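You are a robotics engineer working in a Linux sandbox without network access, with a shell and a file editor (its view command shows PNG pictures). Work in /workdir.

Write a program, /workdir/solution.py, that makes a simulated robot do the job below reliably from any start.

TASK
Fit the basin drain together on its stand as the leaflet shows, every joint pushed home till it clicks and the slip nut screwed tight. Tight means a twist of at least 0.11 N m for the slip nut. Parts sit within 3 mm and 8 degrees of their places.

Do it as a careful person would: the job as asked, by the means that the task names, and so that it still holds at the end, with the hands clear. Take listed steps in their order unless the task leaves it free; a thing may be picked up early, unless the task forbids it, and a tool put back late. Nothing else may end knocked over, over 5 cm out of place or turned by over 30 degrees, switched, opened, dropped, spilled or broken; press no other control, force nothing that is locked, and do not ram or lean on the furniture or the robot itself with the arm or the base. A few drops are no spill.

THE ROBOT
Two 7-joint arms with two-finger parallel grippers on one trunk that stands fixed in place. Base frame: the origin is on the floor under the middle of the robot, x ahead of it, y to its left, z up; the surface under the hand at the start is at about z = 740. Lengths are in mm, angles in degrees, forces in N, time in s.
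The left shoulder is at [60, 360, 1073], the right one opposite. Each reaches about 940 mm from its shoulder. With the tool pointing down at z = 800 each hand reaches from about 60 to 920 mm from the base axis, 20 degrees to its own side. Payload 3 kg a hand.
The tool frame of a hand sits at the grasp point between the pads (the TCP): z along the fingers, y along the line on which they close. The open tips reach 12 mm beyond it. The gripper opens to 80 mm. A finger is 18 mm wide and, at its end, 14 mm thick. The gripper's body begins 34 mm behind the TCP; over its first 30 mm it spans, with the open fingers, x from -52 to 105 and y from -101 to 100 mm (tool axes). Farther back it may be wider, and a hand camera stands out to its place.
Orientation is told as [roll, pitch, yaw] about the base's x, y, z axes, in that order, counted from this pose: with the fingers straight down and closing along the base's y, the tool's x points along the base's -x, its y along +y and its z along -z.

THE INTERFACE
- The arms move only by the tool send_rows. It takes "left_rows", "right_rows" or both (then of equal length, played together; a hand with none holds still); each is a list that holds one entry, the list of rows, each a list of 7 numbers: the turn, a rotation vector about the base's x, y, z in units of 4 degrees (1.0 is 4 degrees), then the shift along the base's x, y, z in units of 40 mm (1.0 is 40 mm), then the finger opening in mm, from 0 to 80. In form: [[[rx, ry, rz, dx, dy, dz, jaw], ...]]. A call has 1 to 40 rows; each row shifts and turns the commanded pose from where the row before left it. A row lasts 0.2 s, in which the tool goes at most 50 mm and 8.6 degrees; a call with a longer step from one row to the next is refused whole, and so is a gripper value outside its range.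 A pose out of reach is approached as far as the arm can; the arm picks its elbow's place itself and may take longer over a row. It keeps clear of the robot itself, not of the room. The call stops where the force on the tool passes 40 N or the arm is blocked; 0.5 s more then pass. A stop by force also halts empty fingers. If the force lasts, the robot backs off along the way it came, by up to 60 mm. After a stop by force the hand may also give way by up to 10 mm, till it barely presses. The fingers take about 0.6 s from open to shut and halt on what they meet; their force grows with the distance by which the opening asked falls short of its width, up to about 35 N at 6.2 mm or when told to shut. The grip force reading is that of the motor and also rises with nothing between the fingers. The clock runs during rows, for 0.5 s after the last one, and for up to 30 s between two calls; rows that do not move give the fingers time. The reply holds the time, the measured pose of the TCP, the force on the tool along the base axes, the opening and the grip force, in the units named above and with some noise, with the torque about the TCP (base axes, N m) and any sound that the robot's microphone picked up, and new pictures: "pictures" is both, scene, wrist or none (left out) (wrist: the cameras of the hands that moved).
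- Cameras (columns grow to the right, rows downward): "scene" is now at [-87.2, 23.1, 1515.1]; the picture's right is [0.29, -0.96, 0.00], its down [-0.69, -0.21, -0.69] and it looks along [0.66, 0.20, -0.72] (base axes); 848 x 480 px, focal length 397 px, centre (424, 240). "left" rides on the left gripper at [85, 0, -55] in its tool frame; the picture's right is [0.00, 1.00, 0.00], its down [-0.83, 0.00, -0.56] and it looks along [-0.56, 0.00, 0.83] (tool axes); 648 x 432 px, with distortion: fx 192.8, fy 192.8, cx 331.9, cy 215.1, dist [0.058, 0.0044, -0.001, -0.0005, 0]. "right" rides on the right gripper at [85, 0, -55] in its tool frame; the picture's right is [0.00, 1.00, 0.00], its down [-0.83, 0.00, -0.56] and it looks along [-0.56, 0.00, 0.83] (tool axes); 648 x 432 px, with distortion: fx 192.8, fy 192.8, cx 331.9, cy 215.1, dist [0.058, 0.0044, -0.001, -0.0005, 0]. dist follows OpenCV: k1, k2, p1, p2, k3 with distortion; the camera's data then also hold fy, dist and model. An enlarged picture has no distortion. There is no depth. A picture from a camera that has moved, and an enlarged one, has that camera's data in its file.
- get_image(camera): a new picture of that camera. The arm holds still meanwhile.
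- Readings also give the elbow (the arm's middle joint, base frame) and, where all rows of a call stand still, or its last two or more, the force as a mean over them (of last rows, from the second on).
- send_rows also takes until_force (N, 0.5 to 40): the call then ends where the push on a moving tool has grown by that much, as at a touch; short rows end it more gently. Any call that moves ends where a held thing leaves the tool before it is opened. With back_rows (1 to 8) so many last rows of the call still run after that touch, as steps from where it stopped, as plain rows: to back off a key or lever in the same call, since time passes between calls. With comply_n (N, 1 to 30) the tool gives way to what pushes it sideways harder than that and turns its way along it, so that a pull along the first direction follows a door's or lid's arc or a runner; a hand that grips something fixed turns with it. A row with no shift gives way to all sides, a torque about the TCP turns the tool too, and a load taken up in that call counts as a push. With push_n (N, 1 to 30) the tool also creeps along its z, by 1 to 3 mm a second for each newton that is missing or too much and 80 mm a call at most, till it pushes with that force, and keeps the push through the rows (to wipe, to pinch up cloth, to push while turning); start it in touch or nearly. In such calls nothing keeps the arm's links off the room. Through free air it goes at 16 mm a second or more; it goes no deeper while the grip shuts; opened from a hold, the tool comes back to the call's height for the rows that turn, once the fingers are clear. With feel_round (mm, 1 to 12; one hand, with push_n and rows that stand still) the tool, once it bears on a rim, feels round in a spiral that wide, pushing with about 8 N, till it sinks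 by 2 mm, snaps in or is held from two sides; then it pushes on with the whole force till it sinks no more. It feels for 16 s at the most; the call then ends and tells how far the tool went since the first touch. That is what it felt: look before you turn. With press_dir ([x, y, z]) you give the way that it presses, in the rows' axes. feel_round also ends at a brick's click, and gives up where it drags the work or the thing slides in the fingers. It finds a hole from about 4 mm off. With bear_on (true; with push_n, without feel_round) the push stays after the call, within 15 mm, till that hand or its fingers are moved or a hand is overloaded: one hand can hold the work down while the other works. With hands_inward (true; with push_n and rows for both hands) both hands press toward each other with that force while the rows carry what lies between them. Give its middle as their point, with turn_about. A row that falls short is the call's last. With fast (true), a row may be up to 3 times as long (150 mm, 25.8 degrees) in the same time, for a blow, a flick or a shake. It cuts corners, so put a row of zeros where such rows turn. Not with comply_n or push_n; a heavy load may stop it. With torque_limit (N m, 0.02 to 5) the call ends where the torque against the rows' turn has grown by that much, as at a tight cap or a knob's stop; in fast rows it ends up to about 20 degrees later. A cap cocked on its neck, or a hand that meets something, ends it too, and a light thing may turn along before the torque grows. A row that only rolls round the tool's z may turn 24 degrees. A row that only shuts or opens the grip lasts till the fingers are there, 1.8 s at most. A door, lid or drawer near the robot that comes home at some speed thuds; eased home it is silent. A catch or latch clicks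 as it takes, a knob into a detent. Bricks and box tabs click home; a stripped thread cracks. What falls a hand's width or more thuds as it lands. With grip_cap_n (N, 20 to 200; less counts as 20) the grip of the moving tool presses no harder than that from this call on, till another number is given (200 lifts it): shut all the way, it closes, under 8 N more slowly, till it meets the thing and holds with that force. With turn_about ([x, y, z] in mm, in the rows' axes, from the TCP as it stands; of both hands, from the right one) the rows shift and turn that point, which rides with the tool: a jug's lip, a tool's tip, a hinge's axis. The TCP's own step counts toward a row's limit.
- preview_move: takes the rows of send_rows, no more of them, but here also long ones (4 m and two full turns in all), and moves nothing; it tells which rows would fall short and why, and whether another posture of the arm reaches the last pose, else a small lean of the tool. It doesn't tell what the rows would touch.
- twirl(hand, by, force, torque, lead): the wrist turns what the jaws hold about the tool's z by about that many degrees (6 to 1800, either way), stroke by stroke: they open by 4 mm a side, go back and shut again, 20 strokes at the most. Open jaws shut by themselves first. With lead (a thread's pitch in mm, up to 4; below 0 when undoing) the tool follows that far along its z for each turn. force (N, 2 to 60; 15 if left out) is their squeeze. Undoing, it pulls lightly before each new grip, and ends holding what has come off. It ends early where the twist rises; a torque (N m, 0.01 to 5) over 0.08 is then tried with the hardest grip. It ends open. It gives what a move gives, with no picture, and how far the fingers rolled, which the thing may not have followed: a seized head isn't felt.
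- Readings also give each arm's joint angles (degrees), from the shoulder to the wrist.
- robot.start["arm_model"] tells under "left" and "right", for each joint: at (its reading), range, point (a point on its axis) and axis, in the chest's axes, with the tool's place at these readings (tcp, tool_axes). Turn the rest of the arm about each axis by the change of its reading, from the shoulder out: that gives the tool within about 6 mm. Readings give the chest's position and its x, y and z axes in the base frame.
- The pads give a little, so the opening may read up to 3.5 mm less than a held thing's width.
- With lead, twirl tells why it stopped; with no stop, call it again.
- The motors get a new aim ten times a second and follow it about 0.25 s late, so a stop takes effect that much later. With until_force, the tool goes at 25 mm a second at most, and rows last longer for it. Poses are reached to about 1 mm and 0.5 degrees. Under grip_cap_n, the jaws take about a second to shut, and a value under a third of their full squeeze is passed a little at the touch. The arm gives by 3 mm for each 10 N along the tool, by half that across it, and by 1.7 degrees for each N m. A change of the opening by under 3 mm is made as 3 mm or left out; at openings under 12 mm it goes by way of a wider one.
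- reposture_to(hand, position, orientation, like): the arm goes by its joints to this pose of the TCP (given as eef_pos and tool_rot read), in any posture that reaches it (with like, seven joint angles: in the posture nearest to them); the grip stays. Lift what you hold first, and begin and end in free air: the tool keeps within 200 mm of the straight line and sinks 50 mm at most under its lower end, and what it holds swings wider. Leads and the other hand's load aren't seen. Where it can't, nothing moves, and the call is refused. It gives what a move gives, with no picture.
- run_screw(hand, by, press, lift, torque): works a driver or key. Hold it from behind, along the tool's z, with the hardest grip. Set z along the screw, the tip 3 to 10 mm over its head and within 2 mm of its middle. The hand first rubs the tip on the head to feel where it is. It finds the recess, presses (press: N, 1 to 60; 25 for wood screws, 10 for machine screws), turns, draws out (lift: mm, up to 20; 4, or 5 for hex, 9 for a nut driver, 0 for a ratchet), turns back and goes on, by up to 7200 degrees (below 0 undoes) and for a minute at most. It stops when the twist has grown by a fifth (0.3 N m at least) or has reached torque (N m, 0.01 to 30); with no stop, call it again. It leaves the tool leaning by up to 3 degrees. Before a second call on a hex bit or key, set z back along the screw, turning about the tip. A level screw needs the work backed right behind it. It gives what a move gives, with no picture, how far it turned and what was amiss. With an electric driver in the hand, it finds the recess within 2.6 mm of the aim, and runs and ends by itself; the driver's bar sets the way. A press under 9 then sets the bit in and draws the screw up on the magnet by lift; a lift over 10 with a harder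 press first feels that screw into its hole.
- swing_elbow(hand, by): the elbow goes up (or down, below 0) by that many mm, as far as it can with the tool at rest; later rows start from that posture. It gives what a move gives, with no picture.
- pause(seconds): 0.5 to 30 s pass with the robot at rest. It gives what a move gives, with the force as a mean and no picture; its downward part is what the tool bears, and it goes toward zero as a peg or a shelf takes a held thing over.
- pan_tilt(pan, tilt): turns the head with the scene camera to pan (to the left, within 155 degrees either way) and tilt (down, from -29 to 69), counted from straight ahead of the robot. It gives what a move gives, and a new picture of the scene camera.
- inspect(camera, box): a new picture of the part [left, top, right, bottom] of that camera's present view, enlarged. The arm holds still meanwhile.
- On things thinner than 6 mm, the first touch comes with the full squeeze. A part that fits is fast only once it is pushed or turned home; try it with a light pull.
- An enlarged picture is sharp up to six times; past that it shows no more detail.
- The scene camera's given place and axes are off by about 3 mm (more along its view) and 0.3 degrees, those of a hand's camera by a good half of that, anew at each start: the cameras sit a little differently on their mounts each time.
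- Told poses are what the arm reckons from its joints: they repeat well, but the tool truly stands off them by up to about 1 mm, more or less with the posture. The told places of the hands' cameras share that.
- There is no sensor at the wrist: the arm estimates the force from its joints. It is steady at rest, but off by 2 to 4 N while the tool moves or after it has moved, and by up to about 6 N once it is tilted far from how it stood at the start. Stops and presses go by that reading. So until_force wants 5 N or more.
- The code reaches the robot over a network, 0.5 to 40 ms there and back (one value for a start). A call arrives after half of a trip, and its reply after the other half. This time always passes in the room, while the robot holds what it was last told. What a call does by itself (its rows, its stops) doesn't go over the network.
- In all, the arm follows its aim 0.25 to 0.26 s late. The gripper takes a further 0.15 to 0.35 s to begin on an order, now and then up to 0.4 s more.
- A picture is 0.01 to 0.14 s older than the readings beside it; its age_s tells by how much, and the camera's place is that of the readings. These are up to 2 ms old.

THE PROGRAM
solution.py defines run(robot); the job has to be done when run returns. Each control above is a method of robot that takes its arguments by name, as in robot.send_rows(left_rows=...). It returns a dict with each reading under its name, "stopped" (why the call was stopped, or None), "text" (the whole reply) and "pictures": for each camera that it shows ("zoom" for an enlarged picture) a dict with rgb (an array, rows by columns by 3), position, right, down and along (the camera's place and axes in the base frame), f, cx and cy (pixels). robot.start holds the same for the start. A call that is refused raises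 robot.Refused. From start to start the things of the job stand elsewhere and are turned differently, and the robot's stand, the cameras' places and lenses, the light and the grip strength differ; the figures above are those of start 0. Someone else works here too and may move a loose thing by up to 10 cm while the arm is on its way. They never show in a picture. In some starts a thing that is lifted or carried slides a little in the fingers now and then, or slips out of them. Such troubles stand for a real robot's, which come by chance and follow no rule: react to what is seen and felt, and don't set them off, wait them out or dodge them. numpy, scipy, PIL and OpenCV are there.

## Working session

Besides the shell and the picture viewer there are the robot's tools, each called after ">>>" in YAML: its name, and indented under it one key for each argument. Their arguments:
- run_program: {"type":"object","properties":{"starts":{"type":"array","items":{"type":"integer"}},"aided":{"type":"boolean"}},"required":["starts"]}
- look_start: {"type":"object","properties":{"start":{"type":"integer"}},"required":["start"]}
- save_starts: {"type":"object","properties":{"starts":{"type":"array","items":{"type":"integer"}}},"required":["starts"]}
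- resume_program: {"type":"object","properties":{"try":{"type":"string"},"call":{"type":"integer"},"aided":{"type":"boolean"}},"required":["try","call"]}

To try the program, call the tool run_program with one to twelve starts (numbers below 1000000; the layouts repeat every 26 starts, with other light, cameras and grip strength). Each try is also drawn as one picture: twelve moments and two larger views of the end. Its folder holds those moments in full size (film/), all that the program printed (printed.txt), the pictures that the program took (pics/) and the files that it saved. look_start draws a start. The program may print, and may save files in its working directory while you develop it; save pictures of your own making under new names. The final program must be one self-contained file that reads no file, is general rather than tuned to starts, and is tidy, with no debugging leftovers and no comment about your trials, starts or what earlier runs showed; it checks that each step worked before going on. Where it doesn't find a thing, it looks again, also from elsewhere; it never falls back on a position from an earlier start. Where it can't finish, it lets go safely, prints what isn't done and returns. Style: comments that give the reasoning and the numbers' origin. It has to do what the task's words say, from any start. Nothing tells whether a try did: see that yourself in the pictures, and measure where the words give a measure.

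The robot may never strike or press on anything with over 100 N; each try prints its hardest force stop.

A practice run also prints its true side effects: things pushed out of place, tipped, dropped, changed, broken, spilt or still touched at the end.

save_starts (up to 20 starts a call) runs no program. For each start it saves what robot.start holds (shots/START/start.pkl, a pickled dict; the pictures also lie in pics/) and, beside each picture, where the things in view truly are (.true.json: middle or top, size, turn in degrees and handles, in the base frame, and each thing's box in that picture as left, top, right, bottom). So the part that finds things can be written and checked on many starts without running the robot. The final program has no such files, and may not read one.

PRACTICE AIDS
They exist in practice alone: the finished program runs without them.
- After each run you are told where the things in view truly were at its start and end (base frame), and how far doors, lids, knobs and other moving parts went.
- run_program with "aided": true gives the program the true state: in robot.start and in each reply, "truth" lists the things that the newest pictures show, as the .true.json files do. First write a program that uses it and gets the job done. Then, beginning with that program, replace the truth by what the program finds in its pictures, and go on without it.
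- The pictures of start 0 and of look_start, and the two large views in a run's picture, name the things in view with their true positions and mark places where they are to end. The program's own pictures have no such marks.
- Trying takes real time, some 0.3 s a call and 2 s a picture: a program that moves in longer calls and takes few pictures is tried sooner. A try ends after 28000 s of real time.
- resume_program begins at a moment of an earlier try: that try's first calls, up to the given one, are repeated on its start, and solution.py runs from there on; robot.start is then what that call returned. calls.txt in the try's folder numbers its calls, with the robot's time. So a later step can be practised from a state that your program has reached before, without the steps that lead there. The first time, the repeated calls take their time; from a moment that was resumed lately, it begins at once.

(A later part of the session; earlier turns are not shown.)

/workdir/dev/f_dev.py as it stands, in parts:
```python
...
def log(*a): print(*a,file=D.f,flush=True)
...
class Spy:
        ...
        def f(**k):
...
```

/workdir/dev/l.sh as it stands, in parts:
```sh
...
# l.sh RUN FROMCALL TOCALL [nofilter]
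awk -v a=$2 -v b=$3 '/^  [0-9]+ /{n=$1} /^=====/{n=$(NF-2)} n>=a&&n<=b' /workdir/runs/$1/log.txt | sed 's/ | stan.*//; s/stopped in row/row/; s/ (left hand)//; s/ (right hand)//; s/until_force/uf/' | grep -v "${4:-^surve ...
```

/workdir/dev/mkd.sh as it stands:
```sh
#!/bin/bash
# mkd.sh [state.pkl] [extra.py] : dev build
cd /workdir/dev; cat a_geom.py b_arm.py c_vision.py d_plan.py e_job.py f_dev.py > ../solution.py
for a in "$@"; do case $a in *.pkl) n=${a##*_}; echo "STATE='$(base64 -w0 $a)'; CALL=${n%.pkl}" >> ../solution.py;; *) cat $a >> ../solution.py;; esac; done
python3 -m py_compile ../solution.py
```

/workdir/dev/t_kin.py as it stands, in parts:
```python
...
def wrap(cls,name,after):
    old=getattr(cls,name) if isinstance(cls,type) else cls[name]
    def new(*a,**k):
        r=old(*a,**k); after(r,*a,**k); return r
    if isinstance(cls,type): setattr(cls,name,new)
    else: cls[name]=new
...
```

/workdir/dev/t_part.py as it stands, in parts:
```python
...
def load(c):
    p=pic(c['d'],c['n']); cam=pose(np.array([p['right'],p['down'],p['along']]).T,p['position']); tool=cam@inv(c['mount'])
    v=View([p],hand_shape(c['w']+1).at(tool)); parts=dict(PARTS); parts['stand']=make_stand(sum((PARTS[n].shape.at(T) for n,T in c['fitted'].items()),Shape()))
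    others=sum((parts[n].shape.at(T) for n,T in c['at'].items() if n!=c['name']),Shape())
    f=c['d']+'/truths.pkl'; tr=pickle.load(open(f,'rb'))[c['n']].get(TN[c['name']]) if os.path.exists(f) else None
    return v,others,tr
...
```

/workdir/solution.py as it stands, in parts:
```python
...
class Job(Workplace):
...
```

View /workdir/dev/m.png

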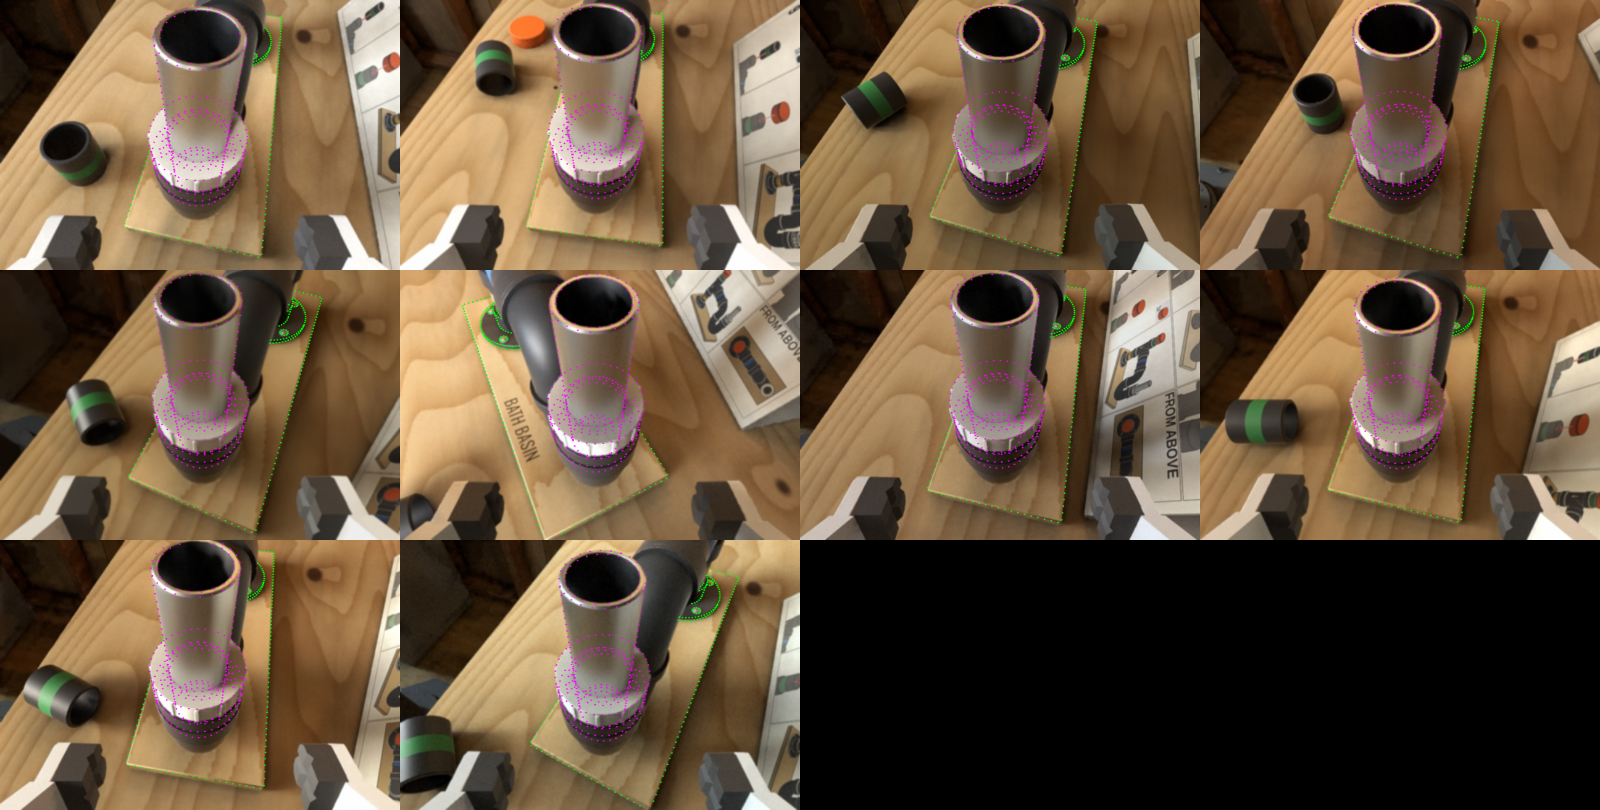

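```bash
cd /workdir/dev; cp ../runs/049_start176/state_636.pkl /tmp/state_658.pkl; cat > x9.py <<'E'

TRIES=3
_ji=Job.__init__
_r2=run
def run(robot):
    import pickle,base64
    global STATE
    st,m,skip=pickle.loads(base64.b64decode(STATE)); st['jaws']={**st['jaws'],'left':75.2}; st['offered']=None
    STATE=base64.b64encode(pickle.dumps((st,m,skip)))
    _r2(robot)
E
./mkd.sh /tmp/state_658.pkl x9.py; tail -c 600 ../solution.py
```

```text
t0e/4ADRtxdY4mVdlChHv+VXPqs2ehBHP+fYraufVZtHvzo24uscQy1lXZQoR786NuLrHEMtR79Nfb9If8uSR7/wAAAAAAAAZWVqQQEAAF2UKImJiYmJiYllakMBAABdlChHQHmMzMzMzM1HwEIMzMzMzM1Hv/gAAAAAAABlakUBAABdlChdlChHv/AAAAAAAABHAAAAAAAAAABHPzo24uscQy1lXZQoRwAAAAAAAAAARz/wAAAAAAAAR79Nfb9If8uSZV2UKEe/Ojbi6xxDLUe/TX2/SH/Lkke/8AAAAAAAAGVldXVos4eULg=='; CALL=658

TRIES=3
_ji=Job.__init__
_r2=run
def run(robot):
    import pickle,base64
    global STATE
    st,m,skip=pickle.loads(base64.b64decode(STATE)); st['jaws']={**st['jaws'],'left':75.2}; st['offered']=None
    STATE=base64.b64encode(pickle.dumps((st,m,skip)))
    _r2(robot)
```

>>> resume_program:
  try: "049_start176"
  call: 658
  aided: true

```text
start 176: the program ran to its end; ended at 1230 s after 62 calls; force stops 0; side effects: none; picture: runs/054_start176/film.png
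truly, at the start (base frame, mm): drain stand middle [772.0, 202.0, 763.0], turned -107.0 degrees; chrome tailpiece middle [869.0, 421.0, 795.0], turned -178.0 degrees; medium drain pipe middle [601.0, 293.0, 764.0], turned 83.0 degrees; sanitary tee middle [713.0, 432.0, 795.0], turned -1.0 degrees; long drain pipe middle [589.0, 45.0, 764.0], turned -170.0 degrees; drain trap middle [753.0, -122.0, 769.0], turned -176.0 degrees; trap adapter middle [593.0, 442.0, 763.0], turned -17.0 degrees; slip nut middle [618.0, 545.0, 748.0], turned 156.0 degrees; short drain pipe middle [594.0, 203.0, 764.0], turned 13.0 degrees; test cap middle [715.0, 638.0, 750.0], turned -74.0 degrees
truly, at the end (base frame, mm): drain stand middle [766.0, 200.0, 763.0], turned -108.0 degrees; chrome tailpiece middle [722.0, 66.0, 910.0], turned 117.0 degrees; medium drain pipe middle [798.0, 298.0, 807.0], turned 124.0 degrees; sanitary tee middle [793.0, 282.0, 882.0], turned -108.0 degrees; long drain pipe middle [769.0, 208.0, 889.0], turned 162.0 degrees; drain trap middle [736.0, 108.0, 839.0], turned 148.0 degrees; trap adapter middle [722.0, 66.0, 872.0], turned 25.0 degrees; slip nut middle [722.0, 66.0, 891.0], turned -149.0 degrees; short drain pipe middle [798.0, 298.0, 948.0], turned 27.0 degrees; test cap middle [798.0, 298.0, 971.0], turned -157.0 degrees
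```

```bash
cd /workdir/dev; cp final_v3.py ../solution.py; r=$(ls ../runs | tail -1); echo $r; grep -v "^  [0-9]* repo\|^survey" ../runs/$r/log.txt | sed 's/ | stan.*//' | tr -s ' ' | cut -c1-170 | head -120
```

```text
054_start176
===== cap call 658 cpu 1
search cap v660 m0.77 [762.4 558.5 749.7] err[-0.6 0.5 -0.3] 0.5s
plan cap None 0.1s
plan cap ('left', 'hold', array([-1.4, 0.4, 3.4]), 'z', array([ 0.5, 0.1, -0.9]), 'q', array([-17., 38., 1., 115., 1., -3., -2.]), array([590.3, 370.2, 767.6])) 1.3s
search cap v663 m0.83 [764.2 558.3 749.4] err[ 1.2 0.3 -0.6] 0.3s
 664 send l t1156 [728.8 550.4 816. ] [ -0.4 -30. 15.2] F [-1.4 0.6 0.7] w75.2 
 665 send l t1159 {'until_force': 14} [763.5 557.1 756.4] [ 0.2 -30. 14.9] F [-1.1 0.3 0.9] w75.2 cap [763, 558, 750] y-179.0 t180
 666 send l t1160 [762.1 557.4 755.3] [ 0.2 -30. 14.9] F [-1. -0.5 0.9] w75.2 
 667 send l t1162 [762. 558.2 755.4] [ 0.2 -30. 14.9] F [-2. 0. 0.1] w53.2 
 668 send l t1163 [762.3 557.6 796.2] [ 0.2 -30. 14.9] F [-1.3 -0.3 0.2] w53.2 
hold cap v669 0.92 best 0.93 n12 moved [ 0.5 0.9 -0.9] [-0.1 -0.3 0.1] [763.5 558.3 790.7] err[ 0.5 0.3 -0.3]
hold cap v678 0.93 best 0.93 n12 moved [ 0.8 -1.1 0.4] [-0. -0. 0.] [589.3 381.2 810.4] err[-1.7 0.2 -0.6]
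 679 send l t1174 {'until_force': 10} [590.7 373.3 780. ] [ -28.2 56.9 -114.3] F [-4.7 -3.4 0.8] w53.2 cap [591, 379, 780] y0.0 t90
 680 send l t1176 {'until_force': 5} [591. 373.3 767.4] [ -28.6 57.4 -114.5] F [-4.3 -3.4 2. ] w53.2 ['stopped in row 8 (left hand): FORCE'] cap [591, 379, 768] y-1.0 t89
 681 send l t1177 [591. 373.2 767.4] [ -28.5 57.4 -114.5] F [-4.3 -3.6 2. ] w69.2 
 682 send l t1178 [598.5 329.4 791.6] [ -28.5 57.3 -114.4] F [-4.6 -1.3 0. ] w69.2 
plan cap ('left', 'hold', array([-1.8, 1.1, 16.1]), 'z', array([ 0. , -0.7, -0.7]), 'q', array([-25., 31., 5., 116., 46., 62., 36.]), None) 0.2s
 685 send l t1185 [ 449.9 480.4 1170.2] [0.1 0. 0.2] F [-0.5 -0.6 2.5] w75.2 
search cap v688 m0.82 [589.3 378.8 767.3] err[-0.7 -0.2 -0.7] 0.4s
 689 send l t1189 [589.9 434.9 819.1] [ 0. 44.8 89.9] F [1.8 4.8 3.1] w75.2 
 690 send l t1193 {'until_force': 14} [588.5 384.8 769.5] [ 0. 45.3 89.9] F [1.7 3.5 1.3] w75.2 cap [590, 379, 768] y0.0 t90
 691 send l t1194 [588.7 385.2 769.6] [ 0. 45.3 89.9] F [2. 3.1 1.2] w54.4 
 692 send l t1196 [588.2 385.1 809.9] [ 0. 45.2 89.9] F [2.6 2.8 2.4] w54.4 
hold cap v693 0.90 best 0.90 n12 moved [-0.5 0.6 0.4] [-0.2 -0. 0.2] [588.3 378.8 807. ] err[ 0.3 -0.2 -1. ]
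hold cap v702 0.91 best 0.92 n12 moved [ 0.1 0.2 -0.1] [-0. 0.1 0. ] [ 798.1 298.3 1034.2] err[ 0.1 0.3 -0.8]
settle stand v703 e0.78 moved [ 1.2 1. -0.1] [ 0.1 -0. -0.1] [766.5 201.3 763.2] err[0.5 1.3 0.2] yaw-108.5
settle stand v703 e0.78 moved [ 1.2 1. -0.1] [ 0.1 -0. -0.1] [766.5 201.3 763.2] err[0.5 1.3 0.2] yaw-108.5
settle short pipe v703 e0.80 moved [-0.3 -0.1 0.1] [0.1 0.2 0. ] [798.8 298.1 948. ] err[ 0.8 0.1 -0. ] yaw-108.5
 704 send l t1206 {'until_force': 20} [ 795.3 298. 1014.7] [ 0.2 -44.5 -3.6] F [-0.4 1. 1.3] w54.4 cap [798, 298, 1009] y-157.0 t0
hold cap v705 0.91 best 0.92 n12 moved [-0.2 -0.2 -0.1] [ 0. 0. -0.] [ 798.1 297.8 1008.5] err[ 0.1 -0.2 -0.5]
 706 send l t1208 [795.9 297.3 998.6] [ -0.4 -45. -3.1] F [ 1.1 1. -0.1] w54.4 
 707 send l t1209 [797. 299.2 999.1] [ 0.3 -45. -3.6] F [-0.9 0. -0.9] w54.4 
 708 send l t1210 [796. 297.2 999.4] [ -0.5 -44.5 -3.1] F [-1.1 0.1 0.2] w54.4 
 709 send l t1216 {'until_force': 6} [796. 297.4 977.7] [ 0.2 -44.9 -3.6] F [-0.2 2. 4.2] w54.4 cap [798, 297, 973] y-157.0 t0
dip cap off [-0.1 -0.8 -0. ] short 0.8
 710 send l t1218 {'push_n': 18} [795.8 297.3 977.3] [ 0.1 -45.7 -3.5] F [ 0.6 2.5 18.1] w54.4 cap [798, 297, 972] y-157.0 t1
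 711 send l t1220 {'push_n': 30} [795.8 297.8 976.5] [ 0.1 -46.3 -3.5] F [ 5.9 1.7 29.8] w54.4 ['heard: snap'] cap [798, 298, 971] y-157.0 t0
 712 send l t1223 {'push_n': 5} [796. 297.8 976.5] [ 0.2 -45.3 -3.5] F [-0.7 2.3 5.7] w54.4 cap [798, 298, 971] y-157.0 t0
 713 send l t1224 [795.9 297.8 976.4] [ 0.2 -45.3 -3.6] F [ 0.7 1.7 -0.1] w70.4 
 714 send l t1225 [ 760.2 300.3 1008.4] [ 0.2 -44.9 -3.5] F [ 0.5 0.3 -1. ] w70.4 
===== end call 714 cpu 10
===== end call 718 cpu 10
cpu 11
```

```bash
cd /workdir/dev; ls ../runs/049_start170/state_*; grep "=====" ../runs/049_start170/log.txt; f=$(ls ../runs/049_start170/state_*.pkl | sort -t_ -k3 -n | tail -1); python3 - <<'E'
import glob,pickle,numpy as np
fs=sorted(glob.glob('/workdir/runs/049_start170/state_*.pkl'),key=lambda f:int(f.split('_')[-1][:-4]))
st,m,name=pickle.load(open(fs[-1],'rb')); print(fs[-1],name,st['at']['stand'][:3,3],st['drawn'],list(st['fitted']))
st['at'].pop('trap'); st['offered']='trap'; st['clicks']=0; st['jaws']={'left':71.0,'right':70.8}; st['retreats']={}
pickle.dump((st,m,name),open('/tmp/state_324.pkl','wb'))
E
cat > x9.py <<'E'

TRIES=3
_fit=Job.fit
def fit(self,name):
    if name in ('slip nut','short pipe','cap'): return None
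    return _fit(self,name)
Job.fit=fit
def tighten(self): return None
Job.tighten=tighten
wrap(Job,'retake',lambda r,t,self,name: log('retake',name,r))
E
./mkd.sh /tmp/state_324.pkl x9.py
```

```text
../runs/049_start170/state_0.pkl
../runs/049_start170/state_109.pkl
../runs/049_start170/state_167.pkl
../runs/049_start170/state_43.pkl
===== medium pipe call 0 cpu 0
===== tee call 43 cpu 24
===== long pipe call 109 cpu 35
===== trap call 167 cpu 41
===== end call 366 cpu 80
/workdir/runs/049_start170/state_167.pkl trap [826.42192912 317.68587347 739.76451172] [-1.7 -4.1  0. ] ['medium pipe', 'tee', 'long pipe']
```

>>> resume_program:
  try: "049_start170"
  call: 324
  aided: true

```text
start 170: the program ran to its end; ended at 694 s after 111 calls; force stops 0; side effects: none; picture: runs/055_start170/film.png
truly, at the start (base frame, mm): drain stand middle [805.0, 219.0, 763.0], turned -103.0 degrees; chrome tailpiece middle [697.0, 507.0, 795.0], turned 91.0 degrees; medium drain pipe middle [595.0, 420.0, 764.0], turned 117.0 degrees; sanitary tee middle [806.0, 543.0, 768.0], turned -76.0 degrees; long drain pipe middle [621.0, 8.0, 790.0], turned -99.0 degrees; drain trap middle [781.0, -105.0, 769.0], turned -180.0 degrees; trap adapter middle [647.0, 212.0, 763.0], turned -99.0 degrees; slip nut middle [651.0, 327.0, 748.0], turned 114.0 degrees; short drain pipe middle [652.0, 101.0, 764.0], turned 163.0 degrees; test cap middle [661.0, 616.0, 750.0], turned 166.0 degrees; lead plug middle [617.0, -480.0, 746.0], turned -90.0 degrees
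truly, at the end (base frame, mm):
```

```bash
cd /workdir/dev; cp final_v3.py ../solution.py; r=$(ls ../runs | tail -1); echo $r; grep -v "^  [0-9]* repo" ../runs/$r/log.txt | sed 's/ | stan.*//' | tr -s ' ' | cut -c1-170 | head -60
```

```text
055_start170
===== trap call 324 cpu 1
search trap v330 m0.44 [835.8 38.5 768.3] err 3.2s
settle trap v330 e0.23 moved [ 0.3 -4.2 1.7] [ 1.4 -2. -1.4] [785.9 120.5 838.8] err yaw-103.3
settle trap v330 e0.22 moved [0.4 3.4 2.8] [ 1.2 -2.2 -1.3] [784.8 120. 840.1] err yaw-103.1
settle trap v330 e0.19 moved [ 2. -1.2 -0.1] [ 4.6 -2.5 4. ] [791.4 109.6 833.3] err yaw-97.8
search stand v330 m0.61 [785. 152.4 763.4] err 2.0s
search trap v332 m0.46 [810.1 27.3 792.5] err 2.8s
settle trap v332 e0.66 moved [ 4.6 -3.1 -2.5] [ 0.1 -0.6 0.6] [768.8 55.6 836.9] err yaw-102.9
settle trap v332 e0.66 moved [ 6.8 4.3 -3. ] [ 0.1 -0.5 0.7] [769.1 55.3 836.4] err yaw-102.9
settle trap v332 e0.15 moved [ 2.7 -0.2 0.8] [ 1.9 -0.8 0.5] [763.2 44.5 838. ] err yaw-103.0
search stand v332 m0.74 [787.3 152. 763.2] err 1.7s
survey sho 0.84 cap 0.80 sta 0.08 ada 0.83 sli 0.83 tai 0.71 bias [2.1 3. 0. ] wall 727
 334 send r t543 [ 450.1 -330.2 1150.2] [-0.1 0. -0.1] F [-1.9 0.4 -1.1] w76.8 
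 335 send l t545 [ 449.7 479.7 1170. ] [0.1 0.1 0.1] F [ 1.3 1.6 -2.2] w76.1 
settle stand v338 e0.66 moved [ 2.6 0.9 -0.2] [ 0.1 -0.1 0.2] [790.1 152.7 763. ] err yaw-103.0
settle stand v338 e0.66 moved [-0.4 0.9 -0.2] [ 0.1 -0.1 0.2] [790.1 152.7 763. ] err yaw-103.0
 339 send l t551 [ 813.3 252.6 1001.4] [ 0.4 -0.1 -148. ] F [-0.5 -0.5 0.6] w76.1 
 340 send l t554 {'until_force': 14} [812.9 252.2 930.4] [ 0. 0.2 -148. ] F [-0.2 -0.8 0.3] w76.1 
 341 send l t556 [812.7 252.2 930.6] [ 0. 0.3 -148. ] F [ 3.2 -1.1 0.4] w55.2 
search trap v344 m0.68 [768.2 56.7 837.7] err[ 1.2 0.7 -0.3] 1.6s
settle trap v344 e0.71 moved [-0.8 -2.6 0.3] [ 0.8 -0. 0.5] [768.1 56.5 838. ] err[ 1.1 0.5 -0. ] yaw-102.5
settle trap v344 e0.71 moved [0.9 5. 0.5] [ 1. -0.1 0.5] [768.1 56.5 837.9] err[ 1.1 0.5 -0.1] yaw-102.5
settle trap v344 e0.34 moved [-2.6 2. 1.3] [ 1.9 -1.3 1.4] [764.9 46.3 837.3] err[-2.1 -9.7 -0.7] yaw-101.6
 345 send r t564 [735.1 88.9 937.7] [-41.8 -24.3 97.2] F [-1.9 0.5 0.7] w76.8 
 346 send r t567 {'until_force': 14} [779.2 115.4 892.2] [-42.2 -24.7 97.4] F [-1.7 -0.4 -1.2] w76.8 trap [767, 56, 838] y136.0 t90
 347 send r t568 [779. 115.3 891.9] [-42.2 -24.7 97.4] F [-1.8 -0.3 -0.8] w56.2 
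hold trap v348 0.77 best 0.78 n16 moved [ 0.6 -0.5 0.7] [-0.4 0.3 0.7] [767.9 56.4 837.5] err[ 0.9 0.4 -0.5]
 349 send r t571 {'push_n': 18} [781.1 122.7 892. ] [-42. -24.2 97.7] F [ -9.9 -13.6 1.6] w56.2 ['heard: snap'] trap [770, 63, 839] y162.0 t90
 350 send r t573 {'push_n': 5} [780.7 122.4 891.9] [-42.1 -24.3 97.7] F [-2.9 -3.9 0.8] w56.2 trap [769, 63, 839] y162.0 t90
 351 send r t574 [780.6 124.2 891.9] [-42. -24.5 97.1] F [-2.5 0.1 -0.4] w72.0 
 352 send r t576 [749.2 104.5 925.8] [-42.1 -24.5 97. ] F [-2.1 -0.2 -0.2] w72.0 
 355 send l t581 [812.3 254. 930.3] [ 0. 0.2 -147.7] F [ 0.3 -0.3 -1.1] w71.0 
 356 send l t582 [812.3 251.9 979.9] [ 0. 0.3 -148.2] F [-0.8 -0.4 0.2] w71.0 
retake trap True
===== adapter call 356 cpu 17
survey sho 0.85 cap 0.80 sta 0.63 ada 0.84 sli 0.83 tai 0.71 bias [2.1 3. 0. ] wall 727
plan adapter ('left', 'hold', array([-0. , -0. , 46.5]), 'z', array([-0., -0., -1.]), 'q', array([ 14., 25., 0., 115., 0., 39., 44.]), None) 0.6s
 361 send l t590 [ 449.7 479.8 1169.6] [-0.1 0. -0.2] F [ 0.7 1.3 -0.9] w63.1 
search adapter v364 m0.83 [647.5 211.4 762.5] err[ 0.5 -0.6 -0.5] 0.5s
 365 send l t595 [647.1 211.6 857. ] [-0.1 0.1 30. ] F [ 0.1 0.2 -0.3] w63.1 
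 366 send l t598 {'until_force': 14} [647.4 211.5 785.9] [-0.1 0.2 30. ] F [1.1 0.2 1.1] w63.1 adap [647, 212, 763] y-99.0 t0
 367 send l t600 [647.4 211.5 785.6] [-0.1 0.2 30. ] F [1.2 0.2 0.8] w40.3 
 368 send l t601 [646.7 211.7 825.3] [ 0. 0.2 30. ] F [ 0.3 1.2 -1.6] w40.3 
hold adapter v369 0.70 best 0.70 n12 moved [-0.2 -0.3 0. ] [0.3 0.2 0. ] [647.1 211.6 802.2] err[ 0.1 -0.4 -0.8]
hold adapter v375 0.80 best 0.80 n12 moved [ 0.8 0.8 -0. ] [ 0.1 0. -0. ] [701. -1. 936.2] err[ 0. 0. -0.8]
settle stand v376 e0.57 moved [-3.1 0.8 -0.1] [0. 0. 0.5] [787.9 153.4 763.4] err[-0.1 -0.6 0.4] yaw-102.6
settle stand v376 e0.57 moved [-3.1 0.8 -0.1] [0. 0. 0.5] [787.9 153.4 763.4] err[-0.1 -0.6 0.4] yaw-102.6
settle trap v376 e0.68 moved [ 1. -0.4 -1. ] [0.2 0.7 0.1] [767.6 59.9 838.1] err[ 0.6 0.9 -0.9] yaw-102.5
 377 send l t611 {'until_force': 20} [757.3 15.5 932.8] [ 0.3 0. -72.8] F [-0.1 1.5 -2. ] w40.3 adap [758, 16, 910] y158.0 t0
hold adapter v378 0.77 best 0.77 n12 moved [ 0.2 -0.1 -0.1] [0.1 0.2 0. ] [757.7 16.1 909.8] err[-0.3 0.1 -0.2]
 379 send l t613 [758.1 15.6 917.7] [ 0.3 0. -72.8] F [ 0. 0.9 -1.5] w40.3 
 380 send l t614 [758.2 15.4 917.6] [ 0.6 -0.7 -73.3] F [ 0.3 1.6 -1.9] w40.3 
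 381 send l t614 [757.6 15.3 916.9] [ 0.2 0. -72.4] F [ 1.1 1.1 -1.1] w40.3 
 382 send l t622 {'until_force': 6} [757.5 14.8 896.2] [ 0.6 -0.4 -72.8] F [1.3 0.3 0.2] w40.3 ['stopped in row 32 (left hand): FORCE'] adap [758, 15, 874] y158.0 t0
dip adapter off [-0.2 -0.5 -0. ] short 2.7
 383 send l t624 {'push_n': 18} [757.4 14.3 894.9] [ 1.1 -0.8 -72.8] F [ 0.5 0.6 17.9] w40.3 adap [758, 15, 872] y158.0 t1
 384 send l t626 {'push_n': 30} [757.5 14.5 893.9] [ 0.7 -1. -72.6] F [ 1.3 -0.2 29.3] w40.3 ['heard: snap'] adap [758, 15, 872] y158.0 t0
 385 send l t628 {'push_n': 5} [757.5 14.5 894.2] [ 0.4 -0.6 -72.5] F [ 3.9 -0.3 3.4] w40.3 adap [758, 16, 872] y158.0 t1
 386 send l t630 [757.6 14.5 894.3] [ 0.3 -0.6 -72.5] F [ 0.6 0.6 -0.6] w56.4 
 387 send l t631 [756.2 15.4 940.7] [ 0.8 -0.7 -73. ] F [-0.8 0.8 -1.2] w56.4 
```

```bash
cd /workdir; for d in runs/050_* runs/051_*; do cmp -s solution.py $d/solution.py && echo -n "same " || echo -n "DIFF($d) "; done; echo; python3 -m py_compile solution.py && echo compiles; grep -n "^import\|^from\|print(" solution.py; grep -n -i "open(\|pickle\|truth\|inject\|todo\|debug\|trial\|earlier run" solution.py; awk 'length>128' solution.py | wc -l; cat runs/050_*/printed.txt runs/051_*/printed.txt | sort | uniq -c
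```

```text
same same same same same same same same same same 
compiles
5:import contextlib
6:import functools
8:import cv2
9:import numpy as np
10:from scipy.spatial.distance import cdist
11:from scipy.spatial.transform import Rotation
2147:                print(f'Setback: {trouble}.')
2160:            print(f'Stopped, as {trouble}.  Not done:', '; '.join(words for words, _ in steps[done:]))
0
      2 Setback: no settled way to take the long pipe.
      1 Setback: the fingers did not close on the part.
      8 Setback: the part slipped out of the fingers.
      1 Setback: the tee is not where it was.
      1 Setback: the trap is not where it was.
```

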